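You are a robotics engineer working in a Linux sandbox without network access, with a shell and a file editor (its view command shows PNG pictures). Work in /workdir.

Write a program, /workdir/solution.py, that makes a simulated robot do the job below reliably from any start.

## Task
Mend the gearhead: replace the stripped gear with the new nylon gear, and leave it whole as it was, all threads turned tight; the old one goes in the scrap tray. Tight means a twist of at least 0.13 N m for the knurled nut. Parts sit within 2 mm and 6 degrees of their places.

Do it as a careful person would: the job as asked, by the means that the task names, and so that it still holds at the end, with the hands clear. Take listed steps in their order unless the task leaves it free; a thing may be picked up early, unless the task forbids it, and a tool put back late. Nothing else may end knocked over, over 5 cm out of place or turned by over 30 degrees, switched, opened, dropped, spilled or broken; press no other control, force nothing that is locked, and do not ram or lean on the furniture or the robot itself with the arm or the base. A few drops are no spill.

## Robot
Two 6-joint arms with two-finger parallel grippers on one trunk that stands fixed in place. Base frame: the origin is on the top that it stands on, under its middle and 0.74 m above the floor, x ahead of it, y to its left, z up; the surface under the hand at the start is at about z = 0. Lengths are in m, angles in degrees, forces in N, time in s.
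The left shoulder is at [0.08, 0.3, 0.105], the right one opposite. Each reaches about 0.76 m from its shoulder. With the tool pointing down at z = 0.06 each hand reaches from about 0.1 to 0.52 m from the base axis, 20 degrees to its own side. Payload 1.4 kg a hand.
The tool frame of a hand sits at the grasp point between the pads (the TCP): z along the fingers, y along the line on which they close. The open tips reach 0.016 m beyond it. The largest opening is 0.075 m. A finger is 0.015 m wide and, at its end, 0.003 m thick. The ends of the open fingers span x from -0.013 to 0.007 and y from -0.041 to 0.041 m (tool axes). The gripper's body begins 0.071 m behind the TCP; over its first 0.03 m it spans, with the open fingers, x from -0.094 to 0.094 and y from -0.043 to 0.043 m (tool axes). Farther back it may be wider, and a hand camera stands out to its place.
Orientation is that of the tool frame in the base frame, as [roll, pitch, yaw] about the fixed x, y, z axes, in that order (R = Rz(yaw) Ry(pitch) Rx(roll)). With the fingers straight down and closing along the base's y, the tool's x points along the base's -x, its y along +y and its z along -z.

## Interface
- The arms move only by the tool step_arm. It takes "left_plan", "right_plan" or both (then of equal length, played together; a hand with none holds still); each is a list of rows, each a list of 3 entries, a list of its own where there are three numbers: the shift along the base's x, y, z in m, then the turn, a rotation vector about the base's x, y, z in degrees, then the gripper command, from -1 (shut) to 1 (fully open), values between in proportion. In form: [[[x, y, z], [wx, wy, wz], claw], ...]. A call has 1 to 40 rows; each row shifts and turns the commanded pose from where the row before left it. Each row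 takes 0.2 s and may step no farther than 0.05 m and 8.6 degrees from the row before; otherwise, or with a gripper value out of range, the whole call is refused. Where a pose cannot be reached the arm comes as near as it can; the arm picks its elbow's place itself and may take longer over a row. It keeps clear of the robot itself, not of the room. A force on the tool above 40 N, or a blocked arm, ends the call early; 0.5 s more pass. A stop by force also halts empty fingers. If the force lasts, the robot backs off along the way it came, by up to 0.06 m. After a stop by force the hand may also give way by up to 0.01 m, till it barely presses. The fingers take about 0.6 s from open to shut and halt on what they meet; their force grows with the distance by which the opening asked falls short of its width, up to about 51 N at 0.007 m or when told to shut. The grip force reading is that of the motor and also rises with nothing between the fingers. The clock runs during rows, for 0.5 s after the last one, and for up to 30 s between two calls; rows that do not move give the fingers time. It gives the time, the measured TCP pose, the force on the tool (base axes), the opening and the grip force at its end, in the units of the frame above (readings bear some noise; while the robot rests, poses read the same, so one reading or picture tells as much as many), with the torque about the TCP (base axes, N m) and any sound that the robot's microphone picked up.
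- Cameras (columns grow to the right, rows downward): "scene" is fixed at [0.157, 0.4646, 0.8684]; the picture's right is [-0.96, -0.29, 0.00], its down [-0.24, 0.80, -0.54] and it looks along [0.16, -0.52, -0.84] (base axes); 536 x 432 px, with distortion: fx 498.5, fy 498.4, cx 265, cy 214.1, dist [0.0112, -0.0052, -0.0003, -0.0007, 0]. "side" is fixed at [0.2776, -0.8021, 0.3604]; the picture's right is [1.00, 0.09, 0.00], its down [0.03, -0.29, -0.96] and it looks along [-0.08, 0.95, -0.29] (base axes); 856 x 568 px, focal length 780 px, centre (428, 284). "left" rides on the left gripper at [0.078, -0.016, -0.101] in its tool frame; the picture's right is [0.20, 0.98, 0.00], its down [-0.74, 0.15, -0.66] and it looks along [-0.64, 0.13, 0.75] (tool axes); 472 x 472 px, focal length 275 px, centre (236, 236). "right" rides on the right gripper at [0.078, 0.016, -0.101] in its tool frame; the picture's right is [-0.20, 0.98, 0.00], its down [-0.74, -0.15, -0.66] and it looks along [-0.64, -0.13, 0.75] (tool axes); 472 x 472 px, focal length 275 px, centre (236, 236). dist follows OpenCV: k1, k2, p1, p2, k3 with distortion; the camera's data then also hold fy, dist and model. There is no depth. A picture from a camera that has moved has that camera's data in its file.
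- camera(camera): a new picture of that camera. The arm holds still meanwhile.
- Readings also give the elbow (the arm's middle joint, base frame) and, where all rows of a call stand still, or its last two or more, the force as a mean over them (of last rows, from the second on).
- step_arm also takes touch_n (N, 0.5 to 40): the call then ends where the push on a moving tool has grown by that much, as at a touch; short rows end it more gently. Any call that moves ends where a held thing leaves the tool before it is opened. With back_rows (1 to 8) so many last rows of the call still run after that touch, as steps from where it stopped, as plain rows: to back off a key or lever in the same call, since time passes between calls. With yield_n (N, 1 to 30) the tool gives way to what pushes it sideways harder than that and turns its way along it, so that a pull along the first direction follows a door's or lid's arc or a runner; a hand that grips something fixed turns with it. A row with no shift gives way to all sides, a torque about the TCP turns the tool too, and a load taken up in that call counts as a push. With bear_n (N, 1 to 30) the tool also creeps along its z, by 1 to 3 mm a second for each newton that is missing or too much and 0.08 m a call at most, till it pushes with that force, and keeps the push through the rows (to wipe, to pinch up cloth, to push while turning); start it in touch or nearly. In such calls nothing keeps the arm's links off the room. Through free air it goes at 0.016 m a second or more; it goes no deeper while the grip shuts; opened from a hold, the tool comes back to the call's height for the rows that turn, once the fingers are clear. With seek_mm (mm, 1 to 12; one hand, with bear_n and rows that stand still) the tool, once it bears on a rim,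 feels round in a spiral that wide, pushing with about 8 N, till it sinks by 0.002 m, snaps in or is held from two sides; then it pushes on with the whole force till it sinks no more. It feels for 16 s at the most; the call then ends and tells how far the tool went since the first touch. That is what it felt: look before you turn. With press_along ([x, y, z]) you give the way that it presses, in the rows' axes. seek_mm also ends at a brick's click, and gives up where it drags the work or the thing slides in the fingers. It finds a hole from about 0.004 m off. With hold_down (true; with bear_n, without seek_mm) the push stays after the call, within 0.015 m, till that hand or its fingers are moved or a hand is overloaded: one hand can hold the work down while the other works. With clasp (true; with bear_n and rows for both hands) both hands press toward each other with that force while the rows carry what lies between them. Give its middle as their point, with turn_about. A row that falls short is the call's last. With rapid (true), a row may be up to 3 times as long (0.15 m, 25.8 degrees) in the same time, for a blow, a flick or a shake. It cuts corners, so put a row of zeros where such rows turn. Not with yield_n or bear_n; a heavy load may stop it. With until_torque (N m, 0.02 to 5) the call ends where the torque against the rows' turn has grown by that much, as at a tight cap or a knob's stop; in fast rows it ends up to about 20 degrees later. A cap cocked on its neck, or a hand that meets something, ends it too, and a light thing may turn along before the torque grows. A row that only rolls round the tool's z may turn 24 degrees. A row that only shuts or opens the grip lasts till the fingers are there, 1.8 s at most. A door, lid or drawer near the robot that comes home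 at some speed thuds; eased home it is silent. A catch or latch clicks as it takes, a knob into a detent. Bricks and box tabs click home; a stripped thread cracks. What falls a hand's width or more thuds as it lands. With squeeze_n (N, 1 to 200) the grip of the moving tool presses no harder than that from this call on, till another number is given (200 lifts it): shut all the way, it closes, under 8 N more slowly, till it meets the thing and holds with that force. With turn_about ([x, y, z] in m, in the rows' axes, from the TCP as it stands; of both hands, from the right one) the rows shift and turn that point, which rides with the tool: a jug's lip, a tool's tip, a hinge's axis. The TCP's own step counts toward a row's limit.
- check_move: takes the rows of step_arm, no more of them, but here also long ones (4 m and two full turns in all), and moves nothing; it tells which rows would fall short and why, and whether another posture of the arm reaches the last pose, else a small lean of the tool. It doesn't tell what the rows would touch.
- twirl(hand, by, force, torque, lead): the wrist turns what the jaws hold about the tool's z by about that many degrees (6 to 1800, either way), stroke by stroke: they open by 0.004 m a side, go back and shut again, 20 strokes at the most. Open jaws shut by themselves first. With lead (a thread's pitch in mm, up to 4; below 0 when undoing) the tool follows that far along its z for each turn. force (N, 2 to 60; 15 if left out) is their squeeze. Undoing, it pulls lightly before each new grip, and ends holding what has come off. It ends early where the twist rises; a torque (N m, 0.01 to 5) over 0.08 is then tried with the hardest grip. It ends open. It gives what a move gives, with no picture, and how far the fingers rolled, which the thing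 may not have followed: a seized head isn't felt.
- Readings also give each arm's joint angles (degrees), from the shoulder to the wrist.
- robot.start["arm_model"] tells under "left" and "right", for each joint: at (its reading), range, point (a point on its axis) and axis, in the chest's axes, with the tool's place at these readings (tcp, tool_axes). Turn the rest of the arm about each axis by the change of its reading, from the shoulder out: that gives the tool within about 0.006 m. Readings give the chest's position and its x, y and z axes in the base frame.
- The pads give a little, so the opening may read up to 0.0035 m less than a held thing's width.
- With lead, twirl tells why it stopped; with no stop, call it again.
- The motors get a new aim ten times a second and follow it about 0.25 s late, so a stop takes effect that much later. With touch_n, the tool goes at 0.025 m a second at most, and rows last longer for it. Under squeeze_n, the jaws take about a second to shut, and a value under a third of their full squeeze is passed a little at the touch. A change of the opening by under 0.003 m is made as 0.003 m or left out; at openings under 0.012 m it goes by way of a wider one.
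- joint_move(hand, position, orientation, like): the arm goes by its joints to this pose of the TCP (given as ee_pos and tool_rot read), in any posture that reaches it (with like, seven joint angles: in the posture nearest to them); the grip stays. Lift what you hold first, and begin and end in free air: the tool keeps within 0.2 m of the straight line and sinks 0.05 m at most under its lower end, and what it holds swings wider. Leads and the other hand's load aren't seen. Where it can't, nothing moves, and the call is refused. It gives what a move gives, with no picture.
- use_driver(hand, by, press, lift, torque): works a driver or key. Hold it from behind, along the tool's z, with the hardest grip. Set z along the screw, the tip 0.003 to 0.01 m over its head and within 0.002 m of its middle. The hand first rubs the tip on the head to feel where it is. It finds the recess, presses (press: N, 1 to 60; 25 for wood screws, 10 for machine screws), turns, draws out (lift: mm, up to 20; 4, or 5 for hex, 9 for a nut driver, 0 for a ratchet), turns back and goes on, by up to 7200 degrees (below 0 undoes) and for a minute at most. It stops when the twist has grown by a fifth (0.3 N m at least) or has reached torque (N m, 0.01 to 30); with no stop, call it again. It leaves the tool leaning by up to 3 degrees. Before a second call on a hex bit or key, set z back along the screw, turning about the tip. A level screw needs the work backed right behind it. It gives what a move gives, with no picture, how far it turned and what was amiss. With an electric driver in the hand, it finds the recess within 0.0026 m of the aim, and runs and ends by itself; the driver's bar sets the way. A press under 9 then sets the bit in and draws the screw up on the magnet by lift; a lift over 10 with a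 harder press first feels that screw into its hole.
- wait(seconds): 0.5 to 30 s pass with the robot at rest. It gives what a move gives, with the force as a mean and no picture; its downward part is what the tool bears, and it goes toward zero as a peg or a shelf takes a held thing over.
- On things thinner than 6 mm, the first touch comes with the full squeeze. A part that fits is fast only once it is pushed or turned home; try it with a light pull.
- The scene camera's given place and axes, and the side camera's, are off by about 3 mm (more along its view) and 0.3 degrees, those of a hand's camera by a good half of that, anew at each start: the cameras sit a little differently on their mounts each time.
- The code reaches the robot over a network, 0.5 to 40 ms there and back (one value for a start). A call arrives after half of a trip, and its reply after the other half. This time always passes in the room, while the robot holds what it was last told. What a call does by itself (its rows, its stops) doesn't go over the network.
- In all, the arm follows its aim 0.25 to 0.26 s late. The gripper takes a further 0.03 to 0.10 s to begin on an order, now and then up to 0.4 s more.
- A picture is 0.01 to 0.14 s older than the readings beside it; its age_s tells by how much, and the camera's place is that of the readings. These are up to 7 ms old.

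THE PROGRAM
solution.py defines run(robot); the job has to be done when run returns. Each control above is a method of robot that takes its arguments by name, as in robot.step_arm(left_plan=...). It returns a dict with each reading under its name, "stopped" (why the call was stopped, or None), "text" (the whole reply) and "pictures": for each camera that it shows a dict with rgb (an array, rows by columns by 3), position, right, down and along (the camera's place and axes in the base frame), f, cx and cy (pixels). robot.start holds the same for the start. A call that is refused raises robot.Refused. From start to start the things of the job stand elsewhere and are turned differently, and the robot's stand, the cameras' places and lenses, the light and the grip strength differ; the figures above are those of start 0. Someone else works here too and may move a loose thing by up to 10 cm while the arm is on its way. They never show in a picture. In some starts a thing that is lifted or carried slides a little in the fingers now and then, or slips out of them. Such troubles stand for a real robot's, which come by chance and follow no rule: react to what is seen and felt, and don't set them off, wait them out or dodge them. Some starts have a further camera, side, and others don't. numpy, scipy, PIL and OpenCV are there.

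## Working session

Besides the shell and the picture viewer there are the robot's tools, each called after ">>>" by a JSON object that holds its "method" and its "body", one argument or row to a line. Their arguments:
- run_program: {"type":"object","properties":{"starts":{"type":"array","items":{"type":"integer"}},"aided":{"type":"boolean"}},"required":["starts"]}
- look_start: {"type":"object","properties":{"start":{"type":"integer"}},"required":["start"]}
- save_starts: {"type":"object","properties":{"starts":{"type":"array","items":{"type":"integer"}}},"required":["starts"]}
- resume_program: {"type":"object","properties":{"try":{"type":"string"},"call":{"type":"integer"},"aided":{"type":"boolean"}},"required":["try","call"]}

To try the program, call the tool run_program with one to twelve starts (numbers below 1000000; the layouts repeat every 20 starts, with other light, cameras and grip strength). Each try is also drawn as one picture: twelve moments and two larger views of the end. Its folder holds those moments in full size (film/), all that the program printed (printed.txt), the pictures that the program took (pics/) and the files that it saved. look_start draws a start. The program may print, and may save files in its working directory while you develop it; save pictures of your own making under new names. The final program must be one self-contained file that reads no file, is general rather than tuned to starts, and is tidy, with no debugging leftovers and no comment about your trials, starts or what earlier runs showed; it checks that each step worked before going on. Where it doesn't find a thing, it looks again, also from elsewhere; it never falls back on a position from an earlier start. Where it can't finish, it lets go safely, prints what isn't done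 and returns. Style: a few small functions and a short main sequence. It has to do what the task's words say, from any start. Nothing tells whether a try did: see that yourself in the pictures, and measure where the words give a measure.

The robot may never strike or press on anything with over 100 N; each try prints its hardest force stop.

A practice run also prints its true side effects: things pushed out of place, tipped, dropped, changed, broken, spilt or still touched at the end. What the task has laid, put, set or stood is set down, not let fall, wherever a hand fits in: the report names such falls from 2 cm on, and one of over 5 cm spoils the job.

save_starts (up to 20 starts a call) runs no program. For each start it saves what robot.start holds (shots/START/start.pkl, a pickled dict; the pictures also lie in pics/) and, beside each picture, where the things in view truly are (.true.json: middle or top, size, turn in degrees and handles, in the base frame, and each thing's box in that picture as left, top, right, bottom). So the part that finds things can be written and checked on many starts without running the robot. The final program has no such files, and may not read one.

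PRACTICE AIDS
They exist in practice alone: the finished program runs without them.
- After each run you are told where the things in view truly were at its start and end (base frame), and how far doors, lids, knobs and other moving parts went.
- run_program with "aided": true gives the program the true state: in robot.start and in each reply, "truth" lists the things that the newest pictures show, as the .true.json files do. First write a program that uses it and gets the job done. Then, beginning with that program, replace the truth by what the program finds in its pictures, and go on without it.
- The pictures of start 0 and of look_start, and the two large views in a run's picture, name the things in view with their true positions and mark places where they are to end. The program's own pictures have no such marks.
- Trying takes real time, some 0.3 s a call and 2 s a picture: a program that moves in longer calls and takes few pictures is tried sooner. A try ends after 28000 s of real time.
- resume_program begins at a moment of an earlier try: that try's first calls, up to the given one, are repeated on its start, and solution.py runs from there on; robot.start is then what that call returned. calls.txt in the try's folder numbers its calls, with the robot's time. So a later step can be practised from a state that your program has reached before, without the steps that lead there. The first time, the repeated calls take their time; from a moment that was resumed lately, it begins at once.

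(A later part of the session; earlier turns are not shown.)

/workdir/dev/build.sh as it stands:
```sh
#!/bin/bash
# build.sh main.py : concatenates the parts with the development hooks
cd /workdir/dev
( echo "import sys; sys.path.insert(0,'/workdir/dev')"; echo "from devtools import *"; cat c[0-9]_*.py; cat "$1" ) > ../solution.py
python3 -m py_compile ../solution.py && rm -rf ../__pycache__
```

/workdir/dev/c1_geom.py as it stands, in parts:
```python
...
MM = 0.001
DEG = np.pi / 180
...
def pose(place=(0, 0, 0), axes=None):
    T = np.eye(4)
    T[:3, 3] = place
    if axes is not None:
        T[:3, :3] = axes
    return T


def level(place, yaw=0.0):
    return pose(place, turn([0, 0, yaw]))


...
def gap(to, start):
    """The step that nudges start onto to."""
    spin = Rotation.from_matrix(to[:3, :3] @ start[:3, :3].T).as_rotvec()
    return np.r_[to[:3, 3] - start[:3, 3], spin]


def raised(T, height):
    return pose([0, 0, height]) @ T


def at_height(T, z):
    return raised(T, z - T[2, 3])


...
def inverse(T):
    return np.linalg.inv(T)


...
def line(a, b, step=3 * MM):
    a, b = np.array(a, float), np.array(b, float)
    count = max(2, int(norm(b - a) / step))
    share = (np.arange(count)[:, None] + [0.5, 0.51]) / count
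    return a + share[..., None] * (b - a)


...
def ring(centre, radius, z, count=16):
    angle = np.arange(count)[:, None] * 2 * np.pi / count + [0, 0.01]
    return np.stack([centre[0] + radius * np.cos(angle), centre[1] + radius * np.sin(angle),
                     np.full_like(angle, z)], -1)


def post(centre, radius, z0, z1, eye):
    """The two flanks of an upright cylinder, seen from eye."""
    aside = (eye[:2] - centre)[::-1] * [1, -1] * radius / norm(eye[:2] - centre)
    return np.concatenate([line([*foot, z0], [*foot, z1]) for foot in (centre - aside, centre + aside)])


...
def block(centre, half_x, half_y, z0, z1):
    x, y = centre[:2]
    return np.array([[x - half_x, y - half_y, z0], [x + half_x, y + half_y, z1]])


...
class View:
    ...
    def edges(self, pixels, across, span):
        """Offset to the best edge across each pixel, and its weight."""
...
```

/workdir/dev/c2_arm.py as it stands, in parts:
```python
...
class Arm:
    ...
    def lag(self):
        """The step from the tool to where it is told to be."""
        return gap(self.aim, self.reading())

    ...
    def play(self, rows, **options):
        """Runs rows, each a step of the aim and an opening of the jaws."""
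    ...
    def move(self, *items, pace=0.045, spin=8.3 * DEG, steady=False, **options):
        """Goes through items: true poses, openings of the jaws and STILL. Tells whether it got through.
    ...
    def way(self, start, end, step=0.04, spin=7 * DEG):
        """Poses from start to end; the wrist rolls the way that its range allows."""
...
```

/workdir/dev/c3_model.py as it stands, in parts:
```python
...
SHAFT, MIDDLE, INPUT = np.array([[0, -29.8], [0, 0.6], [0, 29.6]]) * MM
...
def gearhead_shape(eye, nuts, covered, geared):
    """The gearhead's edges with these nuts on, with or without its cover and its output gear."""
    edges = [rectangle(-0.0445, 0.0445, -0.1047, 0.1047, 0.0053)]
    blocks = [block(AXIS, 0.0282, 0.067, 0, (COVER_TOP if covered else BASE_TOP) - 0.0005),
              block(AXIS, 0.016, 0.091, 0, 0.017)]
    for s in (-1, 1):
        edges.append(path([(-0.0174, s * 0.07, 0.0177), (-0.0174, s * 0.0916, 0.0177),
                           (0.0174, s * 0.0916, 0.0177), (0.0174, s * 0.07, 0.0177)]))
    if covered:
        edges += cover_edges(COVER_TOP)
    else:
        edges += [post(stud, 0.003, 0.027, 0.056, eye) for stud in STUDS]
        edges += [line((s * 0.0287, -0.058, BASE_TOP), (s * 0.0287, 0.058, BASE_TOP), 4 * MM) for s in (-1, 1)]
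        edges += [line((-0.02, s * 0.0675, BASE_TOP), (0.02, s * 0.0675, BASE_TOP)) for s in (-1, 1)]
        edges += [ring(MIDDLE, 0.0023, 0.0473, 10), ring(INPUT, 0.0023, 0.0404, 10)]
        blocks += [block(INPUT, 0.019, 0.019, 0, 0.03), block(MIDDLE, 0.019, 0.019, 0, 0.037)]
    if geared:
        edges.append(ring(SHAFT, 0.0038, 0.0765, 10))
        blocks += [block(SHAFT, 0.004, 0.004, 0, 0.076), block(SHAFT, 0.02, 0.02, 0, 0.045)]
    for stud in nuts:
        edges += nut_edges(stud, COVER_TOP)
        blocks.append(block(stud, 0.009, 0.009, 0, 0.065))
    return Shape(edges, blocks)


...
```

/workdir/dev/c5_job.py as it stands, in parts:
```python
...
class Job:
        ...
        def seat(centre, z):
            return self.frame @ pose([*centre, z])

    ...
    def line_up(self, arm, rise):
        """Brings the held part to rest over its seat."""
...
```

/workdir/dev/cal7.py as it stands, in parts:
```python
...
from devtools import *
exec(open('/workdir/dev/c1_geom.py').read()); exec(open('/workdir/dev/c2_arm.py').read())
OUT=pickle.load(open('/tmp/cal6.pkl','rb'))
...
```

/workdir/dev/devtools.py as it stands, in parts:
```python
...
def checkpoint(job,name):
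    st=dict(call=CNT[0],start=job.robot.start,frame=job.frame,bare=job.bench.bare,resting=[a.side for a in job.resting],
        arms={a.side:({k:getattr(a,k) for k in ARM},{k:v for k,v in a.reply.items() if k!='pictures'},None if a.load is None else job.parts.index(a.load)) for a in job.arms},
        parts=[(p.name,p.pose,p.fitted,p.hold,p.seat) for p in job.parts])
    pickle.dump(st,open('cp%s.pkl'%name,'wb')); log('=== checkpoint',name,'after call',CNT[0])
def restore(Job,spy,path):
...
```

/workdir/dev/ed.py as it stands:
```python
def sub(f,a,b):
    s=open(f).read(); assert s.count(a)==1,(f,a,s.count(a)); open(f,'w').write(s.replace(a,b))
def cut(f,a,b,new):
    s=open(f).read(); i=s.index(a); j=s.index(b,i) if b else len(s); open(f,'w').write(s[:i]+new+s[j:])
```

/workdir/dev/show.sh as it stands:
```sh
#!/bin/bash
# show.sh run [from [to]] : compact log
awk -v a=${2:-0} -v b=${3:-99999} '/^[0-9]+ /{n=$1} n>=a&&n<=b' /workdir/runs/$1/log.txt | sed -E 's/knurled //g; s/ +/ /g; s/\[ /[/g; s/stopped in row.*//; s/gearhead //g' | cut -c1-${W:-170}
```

View /workdir/pics/z1.png

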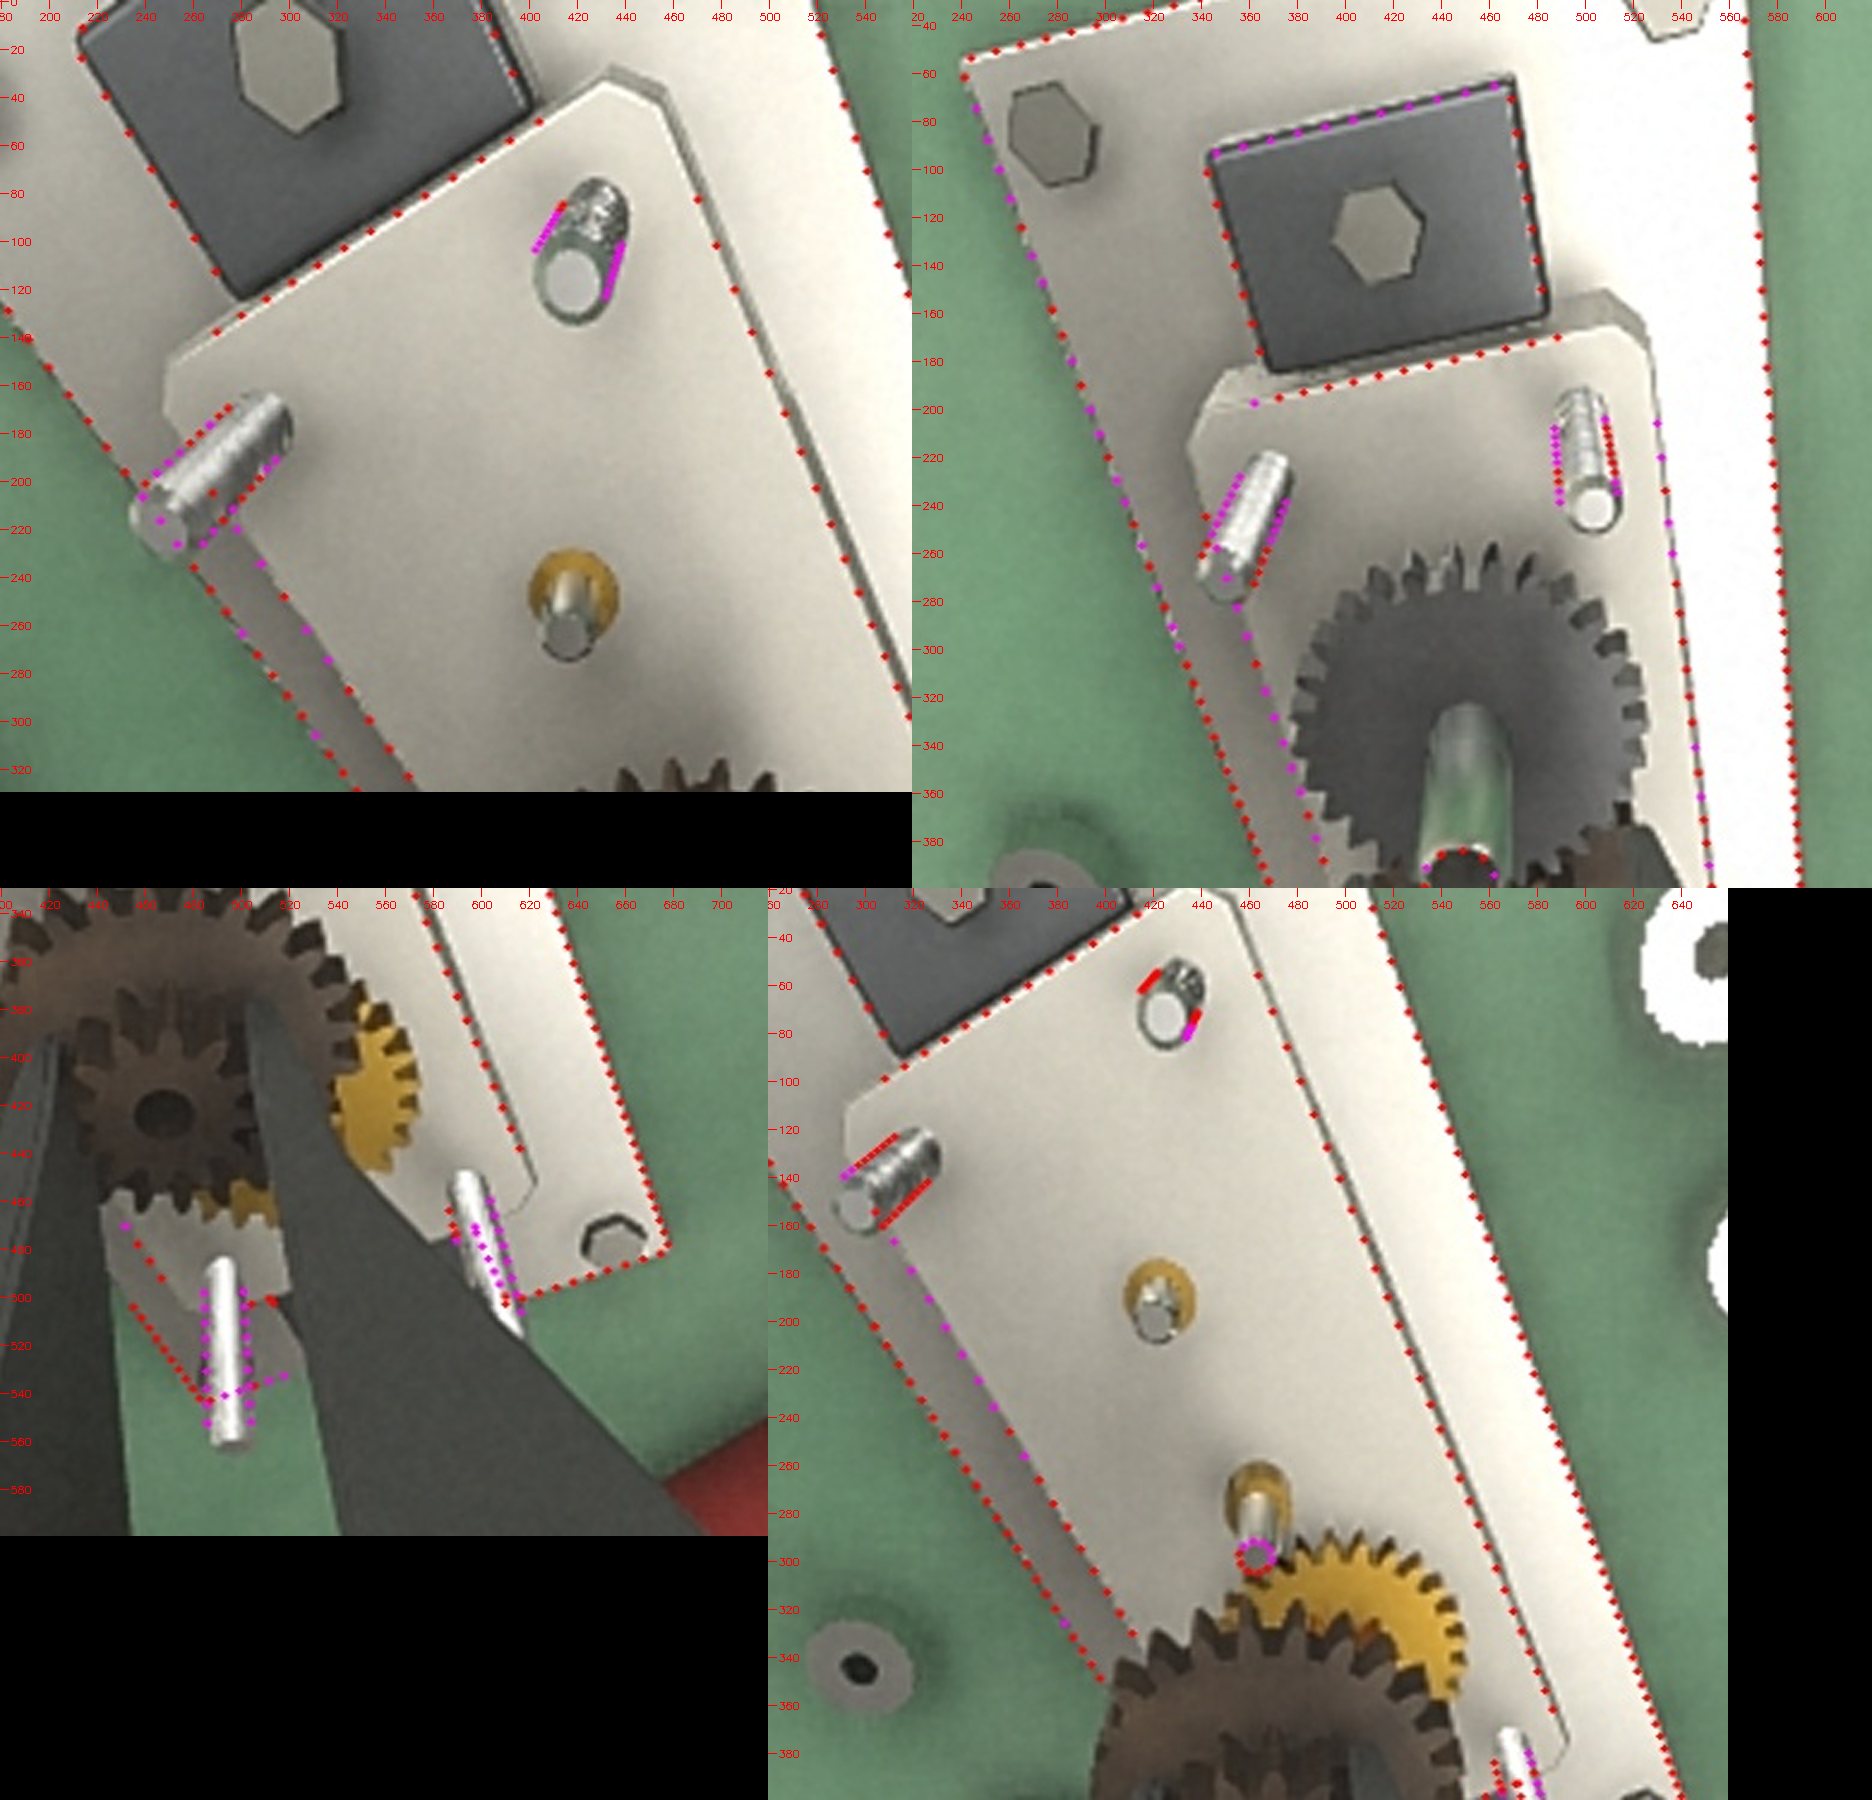

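```bash
cd /workdir/dev; python3 - <<'E'
from ed import *
sub('c1_geom.py',"line([*foot, z0], [*foot, z1]) for","line([*foot, z0], [*foot, z1], 6 * MM) for")
sub('c3_model.py','''block(SHAFT, 0.02, 0.02, 0, 0.045)]
''','''block(SHAFT, 0.02, 0.02, 0, 0.045)]
    else:
        edges.append(ring(SHAFT, 0.005, 0.0244))
''')
E
cat > e8.py <<'E'

def run(robot):
    robot=Spy(robot)
    job=restore(Job,robot,'011_start16/cpA')
    arm=job.arms[0]; part=arm.load; seat=part.seat
    def tool(r): return raised(part.seat,r)@inverse(part.hold)
    def where(t): log('   >>',t,(gap(arm.pose()@part.hold,seat)*[1000,1000,1000,1/DEG,1/DEG,1/DEG]).round(1),'lag',(arm.lag()*[1000,1000,1000,1/DEG,1/DEG,1/DEG]).round(1))
    try:
        for dx,dy,yaw in((0,0,0),(1,0,0),(0,-1.5,0),(-2,0,0),(0,0,2.5),(0,0,-4.5),(0,0,6.9)):
            part.seat=seat@level((dx*MM,dy*MM,0),yaw*DEG); log('=====',dx,dy,yaw)
            job.line_up(arm,.018); where('over')
            for r in(.013,.008,.002,-.005):
                arm.move(*arm.way(arm.pose(),tool(r),.003),steady=r==.013) if r==.013 else arm.play([(np.r_[0,0,-.003,0,0,0],0.)]*2)
                where(r)
            if yaw and arm.pose()[2,3]>tool(.003)[2,3]:
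                for d in(-3,-3,-3,-3,3,3,3,3):
                    arm.play([(np.r_[0,0,0,0,0,d*DEG],0.)]); where('twist')
                    if arm.pose()[2,3]<tool(.003)[2,3]: break
            arm.move(*arm.way(arm.pose(),at_height(arm.pose(),tool(.026)[2,3]),.006))
        checkpoint(job,'B')
    except Trouble as e:
        print('trouble',e)
E
./build.sh e8.py
```

```text
(no output)
```

>>> {"method": "resume_program", "body": {
  "try": "011_start16",
  "call": 169,
  "aided": true
}}

```text
start 16: the program ran to its end; ended at 467 s after 108 calls; force stops 0; side effects: gh worn is still touched; picture: runs/012_start16/film.png
truly, at the start (base frame, m): gearhead cover middle [0.27, -0.08, 0.041], turned -90.0 degrees; new nylon gear middle [0.37, -0.193, 0.008], turned 20.0 degrees; output gear middle [0.27, -0.11, 0.051], turned -90.0 degrees; knurled nut middle [0.25, -0.021, 0.06], turned -90.0 degrees; knurled nut middle [0.29, -0.021, 0.06], turned -90.0 degrees; knurled nut middle [0.25, -0.139, 0.06], turned -90.0 degrees; knurled nut middle [0.289, -0.139, 0.06], turned -90.0 degrees; scrap top [0.216, 0.151, 0.004], turned -65.0 degrees; parts tray middle [0.34, -0.41, 0.01], turned -90.0 degrees; gearhead leaflet middle [0.556, -0.156, 0.133], turned -87.0 degrees; scrap tray middle [0.216, 0.151, 0.018], turned -65.0 degrees; taped stock carton middle [0.645, -0.53, 0.055], turned -94.0 degrees
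truly, at the end (base frame, m): gearhead cover middle [0.114, -0.077, 0.017], turned -89.0 degrees; brass gear middle [0.27, -0.05, 0.031], turned -102.0 degrees; new nylon gear middle [0.37, -0.193, 0.008], turned 20.0 degrees; output gear middle [0.382, -0.129, 0.026], turned -150.0 degrees; knurled nut middle [0.189, -0.112, 0.007], turned 83.0 degrees; knurled nut middle [0.345, -0.031, 0.007], turned 57.0 degrees; knurled nut middle [0.349, -0.079, 0.007], turned 71.0 degrees; knurled nut middle [0.189, -0.073, 0.007], turned 114.0 degrees; stripped gear middle [0.268, -0.079, 0.065], turned -83.0 degrees; scrap top [0.216, 0.151, 0.004], turned -65.0 degrees; scrap tray middle [0.216, 0.151, 0.018], turned -65.0 degrees; gearhead leaflet middle [0.556, -0.156, 0.133], turned -87.0 degrees; parts tray middle [0.34, -0.41, 0.01], turned -90.0 degrees
```

```bash
cd /workdir; dev/show.sh 012_start16 | grep -E "=====|>>|miss|brass" | cut -c1-260 | head -120; cat dev/e8.py
```

```text
===== 0 0 0
 # miss [-1.36 2.11 17.63 3.86 2.87 2.39]
 # miss [0.21 -0.14 18.02 1.12 0.2 -3.06]
 >> over [0.2 -0.1 18. 0.1 0. -0.2] lag [3.8 -1.5 -2.6 -0. -0.5 -0.4]
 >> 0.013 [0.2 -0.2 14.8 0.2 -0.1 -0.2] lag [3.4 -2.4 -4.2 -0.3 -0.2 -0.4]
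 >> 0.008 [0.4 0.4 10.1 0.4 -0.2 -0.1] lag [3.9 -3.5 -5.4 -0.6 -0.1 -0.6]
 >> 0.002 [0.5 0.4 3.7 0.4 -0.2 -0.1] lag [3.9 -3.5 -5. -0.6 -0.1 -0.6]
 >> -0.005 [0.2 0.6 -0.6 0.4 -0.2 -0. ] lag [4.2 -3.7 -6.7 -0.6 -0.1 -0.6]
===== 1 0 0
 # miss [0.35 -0.93 19.21 -3.89 3.66 0.29]
 # miss [0.23 -0.16 18.45 -4.36 3.15 1.09]
 >> over [1.2 -0.2 18.5 -0.2 0.2 0.1] lag [2.8 -1.2 -6.3 0.2 -0.2 -1. ]
 >> 0.013 [0.6 -0. 11.7 -0.1 0. -0.1] lag [3.2 -1.4 -5. 0.1 -0.2 -0.8]
 >> 0.008 [0.3 0.7 7.3 0.1 -0.1 -0.1] lag [3.5 -2. -6.6 0.1 -0.1 -0.8]
 >> 0.002 [0.2 0.6 1.6 0.2 -0.2 -0.1] lag [3.4 -1.5 -6.9 -0.1 0.1 -0.8]
 >> -0.005 [0.2 0.7 -0.2 0.3 -0.3 -0.1] lag [3.3 -1.5 -11. -0.2 0.1 -0.8]
===== 0 -1.5 0
 # miss [-0.29 -0.49 20.42 -0.16 -1.68 1.72]
 # miss [0.17 0.18 18.6 -0.67 -0.98 0.96]
 >> over [0.2 -1.3 18.6 -0. -0.1 0.1] lag [3.2 -1.1 -6.7 -0. 0.4 -0.7]
 >> 0.013 [0. -1.5 15.7 0.1 -0.2 0. ] lag [4.1 -1.9 -9.4 -0.2 0.6 -0.9]
 >> 0.008 [0.1 -1.3 15.5 0.2 -0.3 0. ] lag [3.4 -1.4 -15.2 -0.2 0.7 -0.8]
 >> 0.002 [0.1 -1.3 15.3 0.2 -0.3 0. ] lag [3.5 -1.5 -21. -0.2 0.7 -0.9]
 >> -0.005 [0.1 -1.4 15.2 0.5 -0.5 0. ] lag [3.4 -1.1 -26.8 -0.5 0.9 -0.8]
===== -2 0 0
 # miss [-1.51 -0.77 18.08 -6.12 4.66 2.43]
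 # miss [0.19 -0.07 17.49 -0.1 0.2 -0.73]
 >> over [-1.8 -0.1 17.5 -0. 0. -0. ] lag [3.1 -1. -2.3 0.4 -0.1 -0.8]
 >> 0.013 [-2.5 -0.9 15.7 0. -0. -0. ] lag [2.8 -0.7 -4.8 0.1 0.1 -0.8]
 >> 0.008 [-2.5 -0.9 15.5 0. -0. -0. ] lag [2.8 -0.7 -10.6 0.1 0.1 -0.8]
 >> 0.002 [-2.5 -0.8 15.3 0.2 -0.2 -0. ] lag [2.8 -0.6 -16.4 -0.1 0.2 -0.8]
 >> -0.005 [-2.4 -0.8 15.1 0.8 -0.6 -0. ] lag [3. -0.5 -22.1 -0.5 0.8 -0.8]
===== 0 0 2.5
 # miss [-2.12 -0.19 18.85 -7.17 6.25 8.01]
 # miss [1.69 1.33 18.58 2.3 -2.96 -3.26]
 # miss [-0.57 -1.73 17.65 -2.94 2.42 3.69]
 >> over [0.6 0.4 19.4 0.1 -0.1 2.5] lag [3.9 -0.3 -4.1 0.1 -0.1 -0.9]
 >> 0.013 [0.2 -0.1 15.3 0.2 -0.1 2.5] lag [3.1 -0.9 -6.1 -0.3 0.2 -0.8]
 >> 0.008 [-0.4 -0.7 10.5 0.2 -0.1 2.5] lag [3.8 -0.3 -7.3 -0.3 0.1 -0.8]
 truth: brass gear [270, -50, 31] t0 y-90 | stripped gear [270, -79, 42] t0 y-88
 >> 0.002 [0.1 -0.1 3.1 0.1 -0. 2.5] lag [3. -0.6 -6. -0.2 0. -0.7]
 >> -0.005 [-0.2 -0.5 -0.1 0. 0.1 2.5] lag [3.8 -0.7 -8.8 -0.1 -0.1 -0.8]
 truth: brass gear [270, -50, 31] t0 y-92 | stripped gear [269, -78, 65] t0 y-87
===== 0 0 -4.5
 # miss [0.4 0.52 19.6 1.78 0.26 0.74]
 # miss [0.02 0.05 17.75 -0.12 1.45 0.26]
 >> over [0. 0.1 17.8 -0. 0.1 -4.5] lag [3.4 -1.9 -5.7 0. -0.2 -0.8]
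 >> 0.013 [-0.1 -0.1 12. 0.2 -0.1 -4.5] lag [3.6 -1.8 -4.6 -0.1 -0.1 -0.8]
 >> 0.008 [-0. -0. 6.9 0.2 -0.1 -4.5] lag [3.4 -1.7 -5.5 -0.1 -0.1 -0.8]
 truth: brass gear [270, -50, 31] t1 y-92 | stripped gear [270, -80, 45] t1 y-95
 >> 0.002 [-0.1 -0.1 5.6 0.2 -0.1 -4.5] lag [3.7 -1.8 -10.2 -0.2 -0.1 -0.8]
 >> -0.005 [0.1 -0.1 5.5 0.3 -0.2 -4.5] lag [3.4 -1.5 -16.1 -0.3 -0. -0.7]
 truth: brass gear [270, -50, 31] t2 y-93 | stripped gear [270, -80, 45] t1 y-97
 >> twist [-0.4 0.1 5.4 0.7 -0.7 -6.8] lag [3.9 -1.4 -16. -0.5 0.6 -1.4]
 truth: brass gear [270, -50, 31] t0 y-94 | stripped gear [270, -79, 41] t1 y-100
 >> twist [0.2 0.5 2. 0.8 -0.8 -9.8] lag [3.8 -2. -12.6 -0.6 0.6 -1.4]
 truth: brass gear [270, -50, 31] t0 y-95 | stripped gear [269, -80, 65] t1 y-100
===== 0 0 6.9
 # miss [-2.3 -0.05 18.48 -1.68 0.05 8.69]
 # miss [0.93 2.21 17.33 9.93 -3.88 -1.82]
 # miss [0.04 -1.31 19.19 -11.1 1.42 -1. ]
 >> over [0.3 0.1 17.4 -0.1 -0.1 6.9] lag [3.1 -1.1 -2.9 0.3 -0. -0.6]
 >> 0.013 [-0.5 0. 14.9 0.1 0.1 7. ] lag [3. -0.6 -4.8 0.3 -0.1 -0.6]
 >> 0.008 [-0.4 -0.1 8.5 0.3 -0.1 7. ] lag [2.8 -0.2 -4.4 0.1 0.2 -0.6]
 truth: brass gear [270, -50, 31] t1 y-95 | stripped gear [270, -79, 44] t1 y-83
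 >> 0.002 [-0.2 0.1 5.7 0.4 -0.2 7. ] lag [2.8 -0.5 -7.6 0. 0.3 -0.6]
 truth: brass gear [270, -50, 31] t0 y-100 | stripped gear [270, -80, 39] t1 y-83
 >> -0.005 [-0.2 0.1 0.5 0.5 -0.3 6.9] lag [3.3 -0.8 -8.4 -0.1 0.4 -0.6]
 truth: brass gear [270, -50, 31] t0 y-102 | stripped gear [268, -79, 65] t1 y-83

def run(robot):
    robot=Spy(robot)
    job=restore(Job,robot,'011_start16/cpA')
    arm=job.arms[0]; part=arm.load; seat=part.seat
    def tool(r): return raised(part.seat,r)@inverse(part.hold)
    def where(t): log('   >>',t,(gap(arm.pose()@part.hold,seat)*[1000,1000,1000,1/DEG,1/DEG,1/DEG]).round(1),'lag',(arm.lag()*[1000,1000,1000,1/DEG,1/DEG,1/DEG]).round(1))
    try:
        for dx,dy,yaw in((0,0,0),(1,0,0),(0,-1.5,0),(-2,0,0),(0,0,2.5),(0,0,-4.5),(0,0,6.9)):
            part.seat=seat@level((dx*MM,dy*MM,0),yaw*DEG); log('=====',dx,dy,yaw)
            job.line_up(arm,.018); where('over')
            for r in(.013,.008,.002,-.005):
                arm.move(*arm.way(arm.pose(),tool(r),.003),steady=r==.013) if r==.013 else arm.play([(np.r_[0,0,-.003,0,0,0],0.)]*2)
                where(r)
            if yaw and arm.pose()[2,3]>tool(.003)[2,3]:
                for d in(-3,-3,-3,-3,3,3,3,3):
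                    arm.play([(np.r_[0,0,0,0,0,d*DEG],0.)]); where('twist')
                    if arm.pose()[2,3]<tool(.003)[2,3]: break
            arm.move(*arm.way(arm.pose(),at_height(arm.pose(),tool(.026)[2,3]),.006))
        checkpoint(job,'B')
    except Trouble as e:
        print('trouble',e)
```

```bash
cd /workdir/dev; wc -l c*.py; cat c1_geom.py
```

```text
  324 c1_geom.py
  251 c2_arm.py
  118 c3_model.py
   60 c4_bench.py
  295 c5_job.py
   61 cal1.py
   60 cal2.py
   16 cal3.py
   20 cal4.py
   82 cal5.py
   28 cal6.py
   22 cal7.py
 1337 total
import cv2
import numpy as np
from scipy.spatial.transform import Rotation

MM = 0.001
DEG = np.pi / 180


class Trouble(Exception):
    """A step that did not work out."""


class Slipped(Trouble):
    """The thing that was held is no longer in the fingers."""


# ---------------------------------------------------------------- poses

def turn(vector):
    return cv2.Rodrigues(np.array(vector, float))[0]


def pose(place=(0, 0, 0), axes=None):
    T = np.eye(4)
    T[:3, 3] = place
    if axes is not None:
        T[:3, :3] = axes
    return T


def level(place, yaw=0.0):
    return pose(place, turn([0, 0, yaw]))


def spun(yaw):
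    return level((0, 0, 0), yaw)


def down(place, yaw):
    """Tool pose with the fingers straight down and the camera looking toward yaw."""
    return level(place, yaw) @ np.diag([-1.0, 1, -1, 1])


def heading(T):
    """The yaw of a level pose or of a tool that points down."""
    return np.arctan2(*T[1::-1, 0] * np.sign(T[2, 2]))


def nudge(T, step):
    """T shifted by step[:3] and turned about its own origin by step[3:]."""
    return pose(T[:3, 3] + step[:3], turn(step[3:6]) @ T[:3, :3])


def gap(to, start):
    """The step that nudges start onto to."""
    spin = Rotation.from_matrix(to[:3, :3] @ start[:3, :3].T).as_rotvec()
    return np.r_[to[:3, 3] - start[:3, 3], spin]


def raised(T, height):
    return pose([0, 0, height]) @ T


def at_height(T, z):
    return raised(T, z - T[2, 3])


def apply(T, points):
    return np.asarray(points) @ T[:3, :3].T + T[:3, 3]


def inverse(T):
    return np.linalg.inv(T)


def norm(vector):
    return float(np.linalg.norm(vector))


def wrap(angle, period=2 * np.pi):
    return (angle + period / 2) % period - period / 2


def variants(T, shifts, yaws):
    """T shifted by each combination of shifts along x, y and z, and turned about its own z by each yaw."""
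    steps = np.zeros((np.prod([len(shift) for shift in shifts]), 1, 4, 4))
    steps[:, 0, :3, 3] = np.stack(np.meshgrid(*shifts), -1).reshape(-1, 3)
    return (steps + [T @ spun(yaw) for yaw in yaws]).reshape(-1, 4, 4)


def slopes(function, size, step=1e-5):
    """Derivatives at zero of a function of a vector, one column for each entry."""
    base = function(np.zeros(size))
    return np.stack([(function(e * step) - base) / step for e in np.eye(size)], -1)


def doubt(shift_mm, turn_deg):
    """Covariance of a nudge."""
    return np.diag(np.r_[np.ones(3) * shift_mm * MM, np.ones(3) * turn_deg * DEG] ** 2)


# ---------------------------------------------------------------- outlines
# An outline is an array of pairs: a point on an edge and one a little further along it.
# Closed outlines run anticlockwise.

def line(a, b, step=3 * MM):
    a, b = np.array(a, float), np.array(b, float)
    count = max(2, int(norm(b - a) / step))
    share = (np.arange(count)[:, None] + [0.5, 0.51]) / count
    return a + share[..., None] * (b - a)


def path(corners, step=3 * MM):
    return np.concatenate([line(a, b, step) for a, b in zip(corners, corners[1:])])


def rectangle(x0, x1, y0, y1, z, step=3 * MM):
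    return path([(x0, y0, z), (x1, y0, z), (x1, y1, z), (x0, y1, z), (x0, y0, z)], step)


def ring(centre, radius, z, count=16):
    angle = np.arange(count)[:, None] * 2 * np.pi / count + [0, 0.01]
    return np.stack([centre[0] + radius * np.cos(angle), centre[1] + radius * np.sin(angle),
                     np.full_like(angle, z)], -1)


def post(centre, radius, z0, z1, eye):
    """The two flanks of an upright cylinder, seen from eye."""
    aside = (eye[:2] - centre)[::-1] * [1, -1] * radius / norm(eye[:2] - centre)
    return np.concatenate([line([*foot, z0], [*foot, z1], 6 * MM) for foot in (centre - aside, centre + aside)])


def teeth(count, z):
    """The flanks and gaps of a gear with a tooth toward x."""
    root, tip = (0.75 * count + np.array([-1.7, 1.35])) * MM
    tooth = np.concatenate([line((root, s * 1.44 * MM, z), (tip, s * 0.6 * MM, z)) for s in (-1, 1)])
    gaps = apply(spun(np.pi / count), ring((0, 0), root, z, count))
    return np.concatenate([gaps] + [apply(spun(k * 2 * np.pi / count), tooth) for k in range(count)])


def normals(pairs):
    along = pairs[..., 1, :2] - pairs[..., 0, :2]
    return along[..., ::-1] * [1, -1] / (np.linalg.norm(along, axis=-1, keepdims=True) + 1e-12)


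def block(centre, half_x, half_y, z0, z1):
    x, y = centre[:2]
    return np.array([[x - half_x, y - half_y, z0], [x + half_x, y + half_y, z1]])


def corners(box):
    return np.stack(np.meshgrid(*box.T), -1).reshape(-1, 3)


class Shape:
    """A thing's edges, and the blocks that may hide them."""

    def __init__(self, edges, blocks=()):
        self.pairs = np.concatenate(edges)
        self.blocks = np.reshape(blocks, (-1, 2, 3))

    def shown(self, eye):
        points = self.pairs[:, 0]
        reach = (self.blocks[None] - points[:, None, None]) / (eye - points + 1e-9)[:, None, None]
        enter, leave = reach.min(2).max(2), reach.max(2).min(2)
        return ~((leave > np.maximum(enter, 0) + 0.003) & (enter < 1)).any(1)


# ---------------------------------------------------------------- pictures

def sample(image, pixels):
    pixels = np.asarray(pixels, np.float32)
    return cv2.remap(image, pixels[..., 0], pixels[..., 1], cv2.INTER_LINEAR,
                     borderMode=cv2.BORDER_REPLICATE)


class View:
    """A picture with the pose of its camera."""

    def __init__(self, picture):
        self.rgb = picture["rgb"]
        self.image = cv2.GaussianBlur(self.rgb.astype(np.float32), (0, 0), 0.6)
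        axes = np.transpose([picture["right"], picture["down"], picture["along"]])
        self.pose = pose(picture["position"], Rotation.from_matrix(axes).as_matrix())
        self.focal = np.array([picture["f"], picture.get("fy", picture["f"])])
        self.centre = np.array([picture["cx"], picture["cy"]]) - 0.5
        self.lens = picture.get("dist")
        self.blocked = np.ones(self.rgb.shape[:2], np.float32)
        self.blocked[3:-3, 3:-3] = 0

    def project(self, points, camera=None):
        camera = self.pose if camera is None else camera
        local = (points - camera[:3, 3]) @ camera[:3, :3]
        flat = local[..., :2] / np.maximum(local[..., 2:], 1e-3)
        if self.lens is not None:
            k1, k2, p1, p2, k3 = self.lens
            r2 = np.minimum((flat ** 2).sum(-1, keepdims=True), 1)
            skew = 2 * (flat @ [p2, p1])[..., None]
            flat = flat * (1 + r2 * (k1 + r2 * (k2 + r2 * k3)) + skew) + r2 * [p2, p1]
        return flat * self.focal + self.centre

    def free(self, pixels):
        return sample(self.blocked, pixels[None])[0] < 0.5

    def without(self, hulls):
        """A copy in which the things inside these hulls are masked."""
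        view = object.__new__(View)
        view.__dict__.update(self.__dict__, blocked=self.blocked.copy())
        for points in hulls:
            points = points[(points - self.pose[:3, 3]) @ self.pose[:3, 2] > 0.01]
            if len(points):
                outline = cv2.convexHull(np.int32(self.project(points).round()))
                cv2.fillPoly(view.blocked, [outline], 1)
                cv2.polylines(view.blocked, [outline], True, 1, 3)
        return view

    def mask(self, colour):
        """Pixels of a colour, told by their hue and brightness against the green mat's."""
        light = np.log(cv2.GaussianBlur(self.image, (0, 0), 0.6) + 6)
        tone = np.dstack([light[..., [0, 2]] - light[..., [1]], light[..., 0]])
        mat = tone[(tone[..., :2].sum(2) < -0.27) & (tone[..., :2].max(2) < 0)]
        red, blue, bright = np.moveaxis(tone - (np.median(mat, 0) if len(mat) else [-0.23, -0.23, 4.7]), 2, 0)
        other = (red + blue > 0.17) | (np.abs(red - blue) > 0.15)
        return np.float32({"blue": (blue - red > 0.07) & (blue > 0.14), "red": red > 0.6, "other": other,
                           "pale": other & (bright > 0.2), "dark": other & (bright < 0.4)}[colour])

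    def edges(self, pixels, across, span):
        """Offset to the best edge across each pixel, and its weight."""
        steps = np.arange(-span - 1, span + 1.01, 0.5)
        probes = pixels[:, None] + steps[:, None] * across[:, None]
        along = (across[:, ::-1] * [1, -1])[:, None]
        profile = sum(sample(self.image, probes + k * along) for k in (-1, 0, 1)) / 3
        slope = np.linalg.norm(profile[:, 2:] - profile[:, :-2], axis=2)
        before, here, after, steps = slope[:, :-2], slope[:, 1:-1], slope[:, 2:], steps[2:-2]
        score = np.sqrt(here) * (here >= np.maximum(before, after)) * np.exp(-0.5 * (steps / span) ** 2)
        best = np.arange(len(pixels)), score.argmax(1)
        bend = np.minimum(before[best] - 2 * here[best] + after[best], -1e-6)
        offset = steps[best[1]] + 0.25 * (before[best] - after[best]) / bend
        # What is too bright for the camera looks larger than it is.
        glare = [sample(self.image, (pixels + (offset + side)[:, None] * across)[None])[0].min(1) > 246 for side in (-2, 2)]
        offset += 0.5 * (1.0 * glare[1] - glare[0])
        found = (score[best] > 0) & (here[best] > 5)
        return np.where(found, offset, 0), np.where(found, np.minimum(here[best] / 20, 1), 0)

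    def agreement(self, outlines, blur):
        """How well each of some drawn outlines lies on edges of its own direction."""
        gx, gy = (cv2.Sobel(self.image, cv2.CV_32F, *order) / 8 for order in ((1, 0), (0, 1)))
        xx, xy, yy = (gx * gx).sum(2), (gx * gy).sum(2), (gy * gy).sum(2)
        field = np.dstack([xx - yy, 2 * xy]) * ((1 - self.blocked) / (xx + yy + 100))[..., None]
        found = sample(cv2.GaussianBlur(field, (0, 0), blur), outlines[:, :, 0])
        nx, ny = np.moveaxis(normals(outlines), 2, 0)
        return (found[..., 0] * (nx * nx - ny * ny) + found[..., 1] * 2 * nx * ny).sum(1)

    def best_shift(self, pairs, reach):
        """The shift in pixels that lays a drawn outline best on the picture."""
        shifts = np.mgrid[-reach:reach + 1:2, -reach:reach + 1:2].reshape(2, -1).T
        return shifts[self.agreement(pairs + shifts[:, None, None], 2).argmax()] if len(pairs) else np.zeros(2)

    def measure(self, shape, guesses, spread, keep=5, spans=(2, 1.5, 1.5)):
        """The fit of a shape from the best of many guesses at its pose."""
        points = np.einsum("gij,pkj->gpki", guesses[:, :3, :3], shape.pairs, optimize=True)
        outlines = self.project(points + guesses[:, None, None, :3, 3])
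        fits = []
        for T in guesses[np.argsort(-self.agreement(outlines, 0.6))[:keep]]:
            shown = shape.shown(apply(inverse(T), self.pose[:3, 3]))
            fit = Fit(self, lambda x: self.project(apply(nudge(T, x), shape.pairs)), lambda x: shown, spread, spans)
            fit.pose = nudge(T, fit.x)
            fits.append(fit)
        return max(fits, key=lambda fit: fit.count * fit.share)

    def search(self, kind, near, reach):
        """Where a thing of this kind fills a patch of its colour best: a score up to 1 and the pose."""
        steps = np.arange(-reach, reach, kind.margin * 0.7)
        places = np.stack(np.meshgrid(steps, steps, [0]), -1).reshape(-1, 3) + near
        layers = np.dstack([self.mask(kind.colour), 1 - self.blocked])
        core = np.linalg.norm(kind.rim[:, 0, :2], axis=1).min() - kind.margin

        def cover(points):
            """The shares of points that are in sight, and of those that have the colour."""
            parts = np.array_split(self.project(points), len(points) // 30000 + 1)
            colour, sight = np.moveaxis(np.concatenate([sample(layers, part) for part in parts]), 2, 0)
            return sight.mean(1), (colour * sight).sum(1) / (sight.sum(1) + 0.01)

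        places = places[cover(places[:, None] + ring((0, 0), core, kind.rim[0, 0, 2], 8)[:, 0])[1] > 0.5]
        best = 0, None
        for yaw in kind.yaws if len(places) else ():
            rim = apply(spun(yaw), kind.rim)
            edge, out = places[:, None] + rim[:, 0], np.pad(normals(rim), ((0, 0), (0, 1)))
            outside = edge + kind.margin * out
            outside[((self.pose[:3, 3] - edge) * out).sum(2) > 0, 2] = near[2]
            (seen, filled), (seen_round, spilt) = cover(edge - kind.margin * out), cover(outside)
            score = (filled - spilt) * np.minimum(np.minimum(seen, 1.3 * seen_round) / 0.6, 1)
            if score.max() > best[0]:
                best = score.max(), level(places[score > score.max() - 0.01][:9].mean(0), yaw)
        return best


class Fit:
    """Parameters that lay an outline on a picture's edges.

    draw(x) gives the outline in pixels, shown(x) the samples in sight, and
    spread is the covariance of x about zero before the picture is seen.
    """

    def __init__(self, view, draw, shown, spread, spans, guess=None):
        root = np.linalg.cholesky(spread)
        x = np.zeros(len(root)) if guess is None else np.array(guess, float)
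        for span in spans:
            pairs = draw(x)
            pixels, across = pairs[:, 0], normals(pairs)
            offset, weight = view.edges(pixels, across, span)
            seen = shown(x) & view.free(pixels)
            J = slopes(lambda d: (draw(x + d)[:, 0] * across).sum(1), len(x), 1e-6) @ root
            step = np.zeros(len(x))
            for scale in np.array([0.8, 0.55, 0.4, 0.3, 0.25, 0.25]) * span:
                trust = 0.5 * seen * weight / (1 + ((offset - J @ step) / scale) ** 2) ** 2
                H = J.T @ (J * trust[:, None]) + np.eye(len(x))
                step = np.linalg.solve(H, J.T @ (trust * offset) - np.linalg.solve(root, x))
            x = x + root @ step
        self.x, self.spread = x, root @ np.linalg.inv(H) @ root.T
        self.pixels, self.seen = pixels, seen
        self.hit = seen & (weight > 0) & (np.abs(offset - J @ step) < 0.7)
        self.count = int(self.hit.sum())
        self.share = self.count / max(seen.sum(), 1)
```

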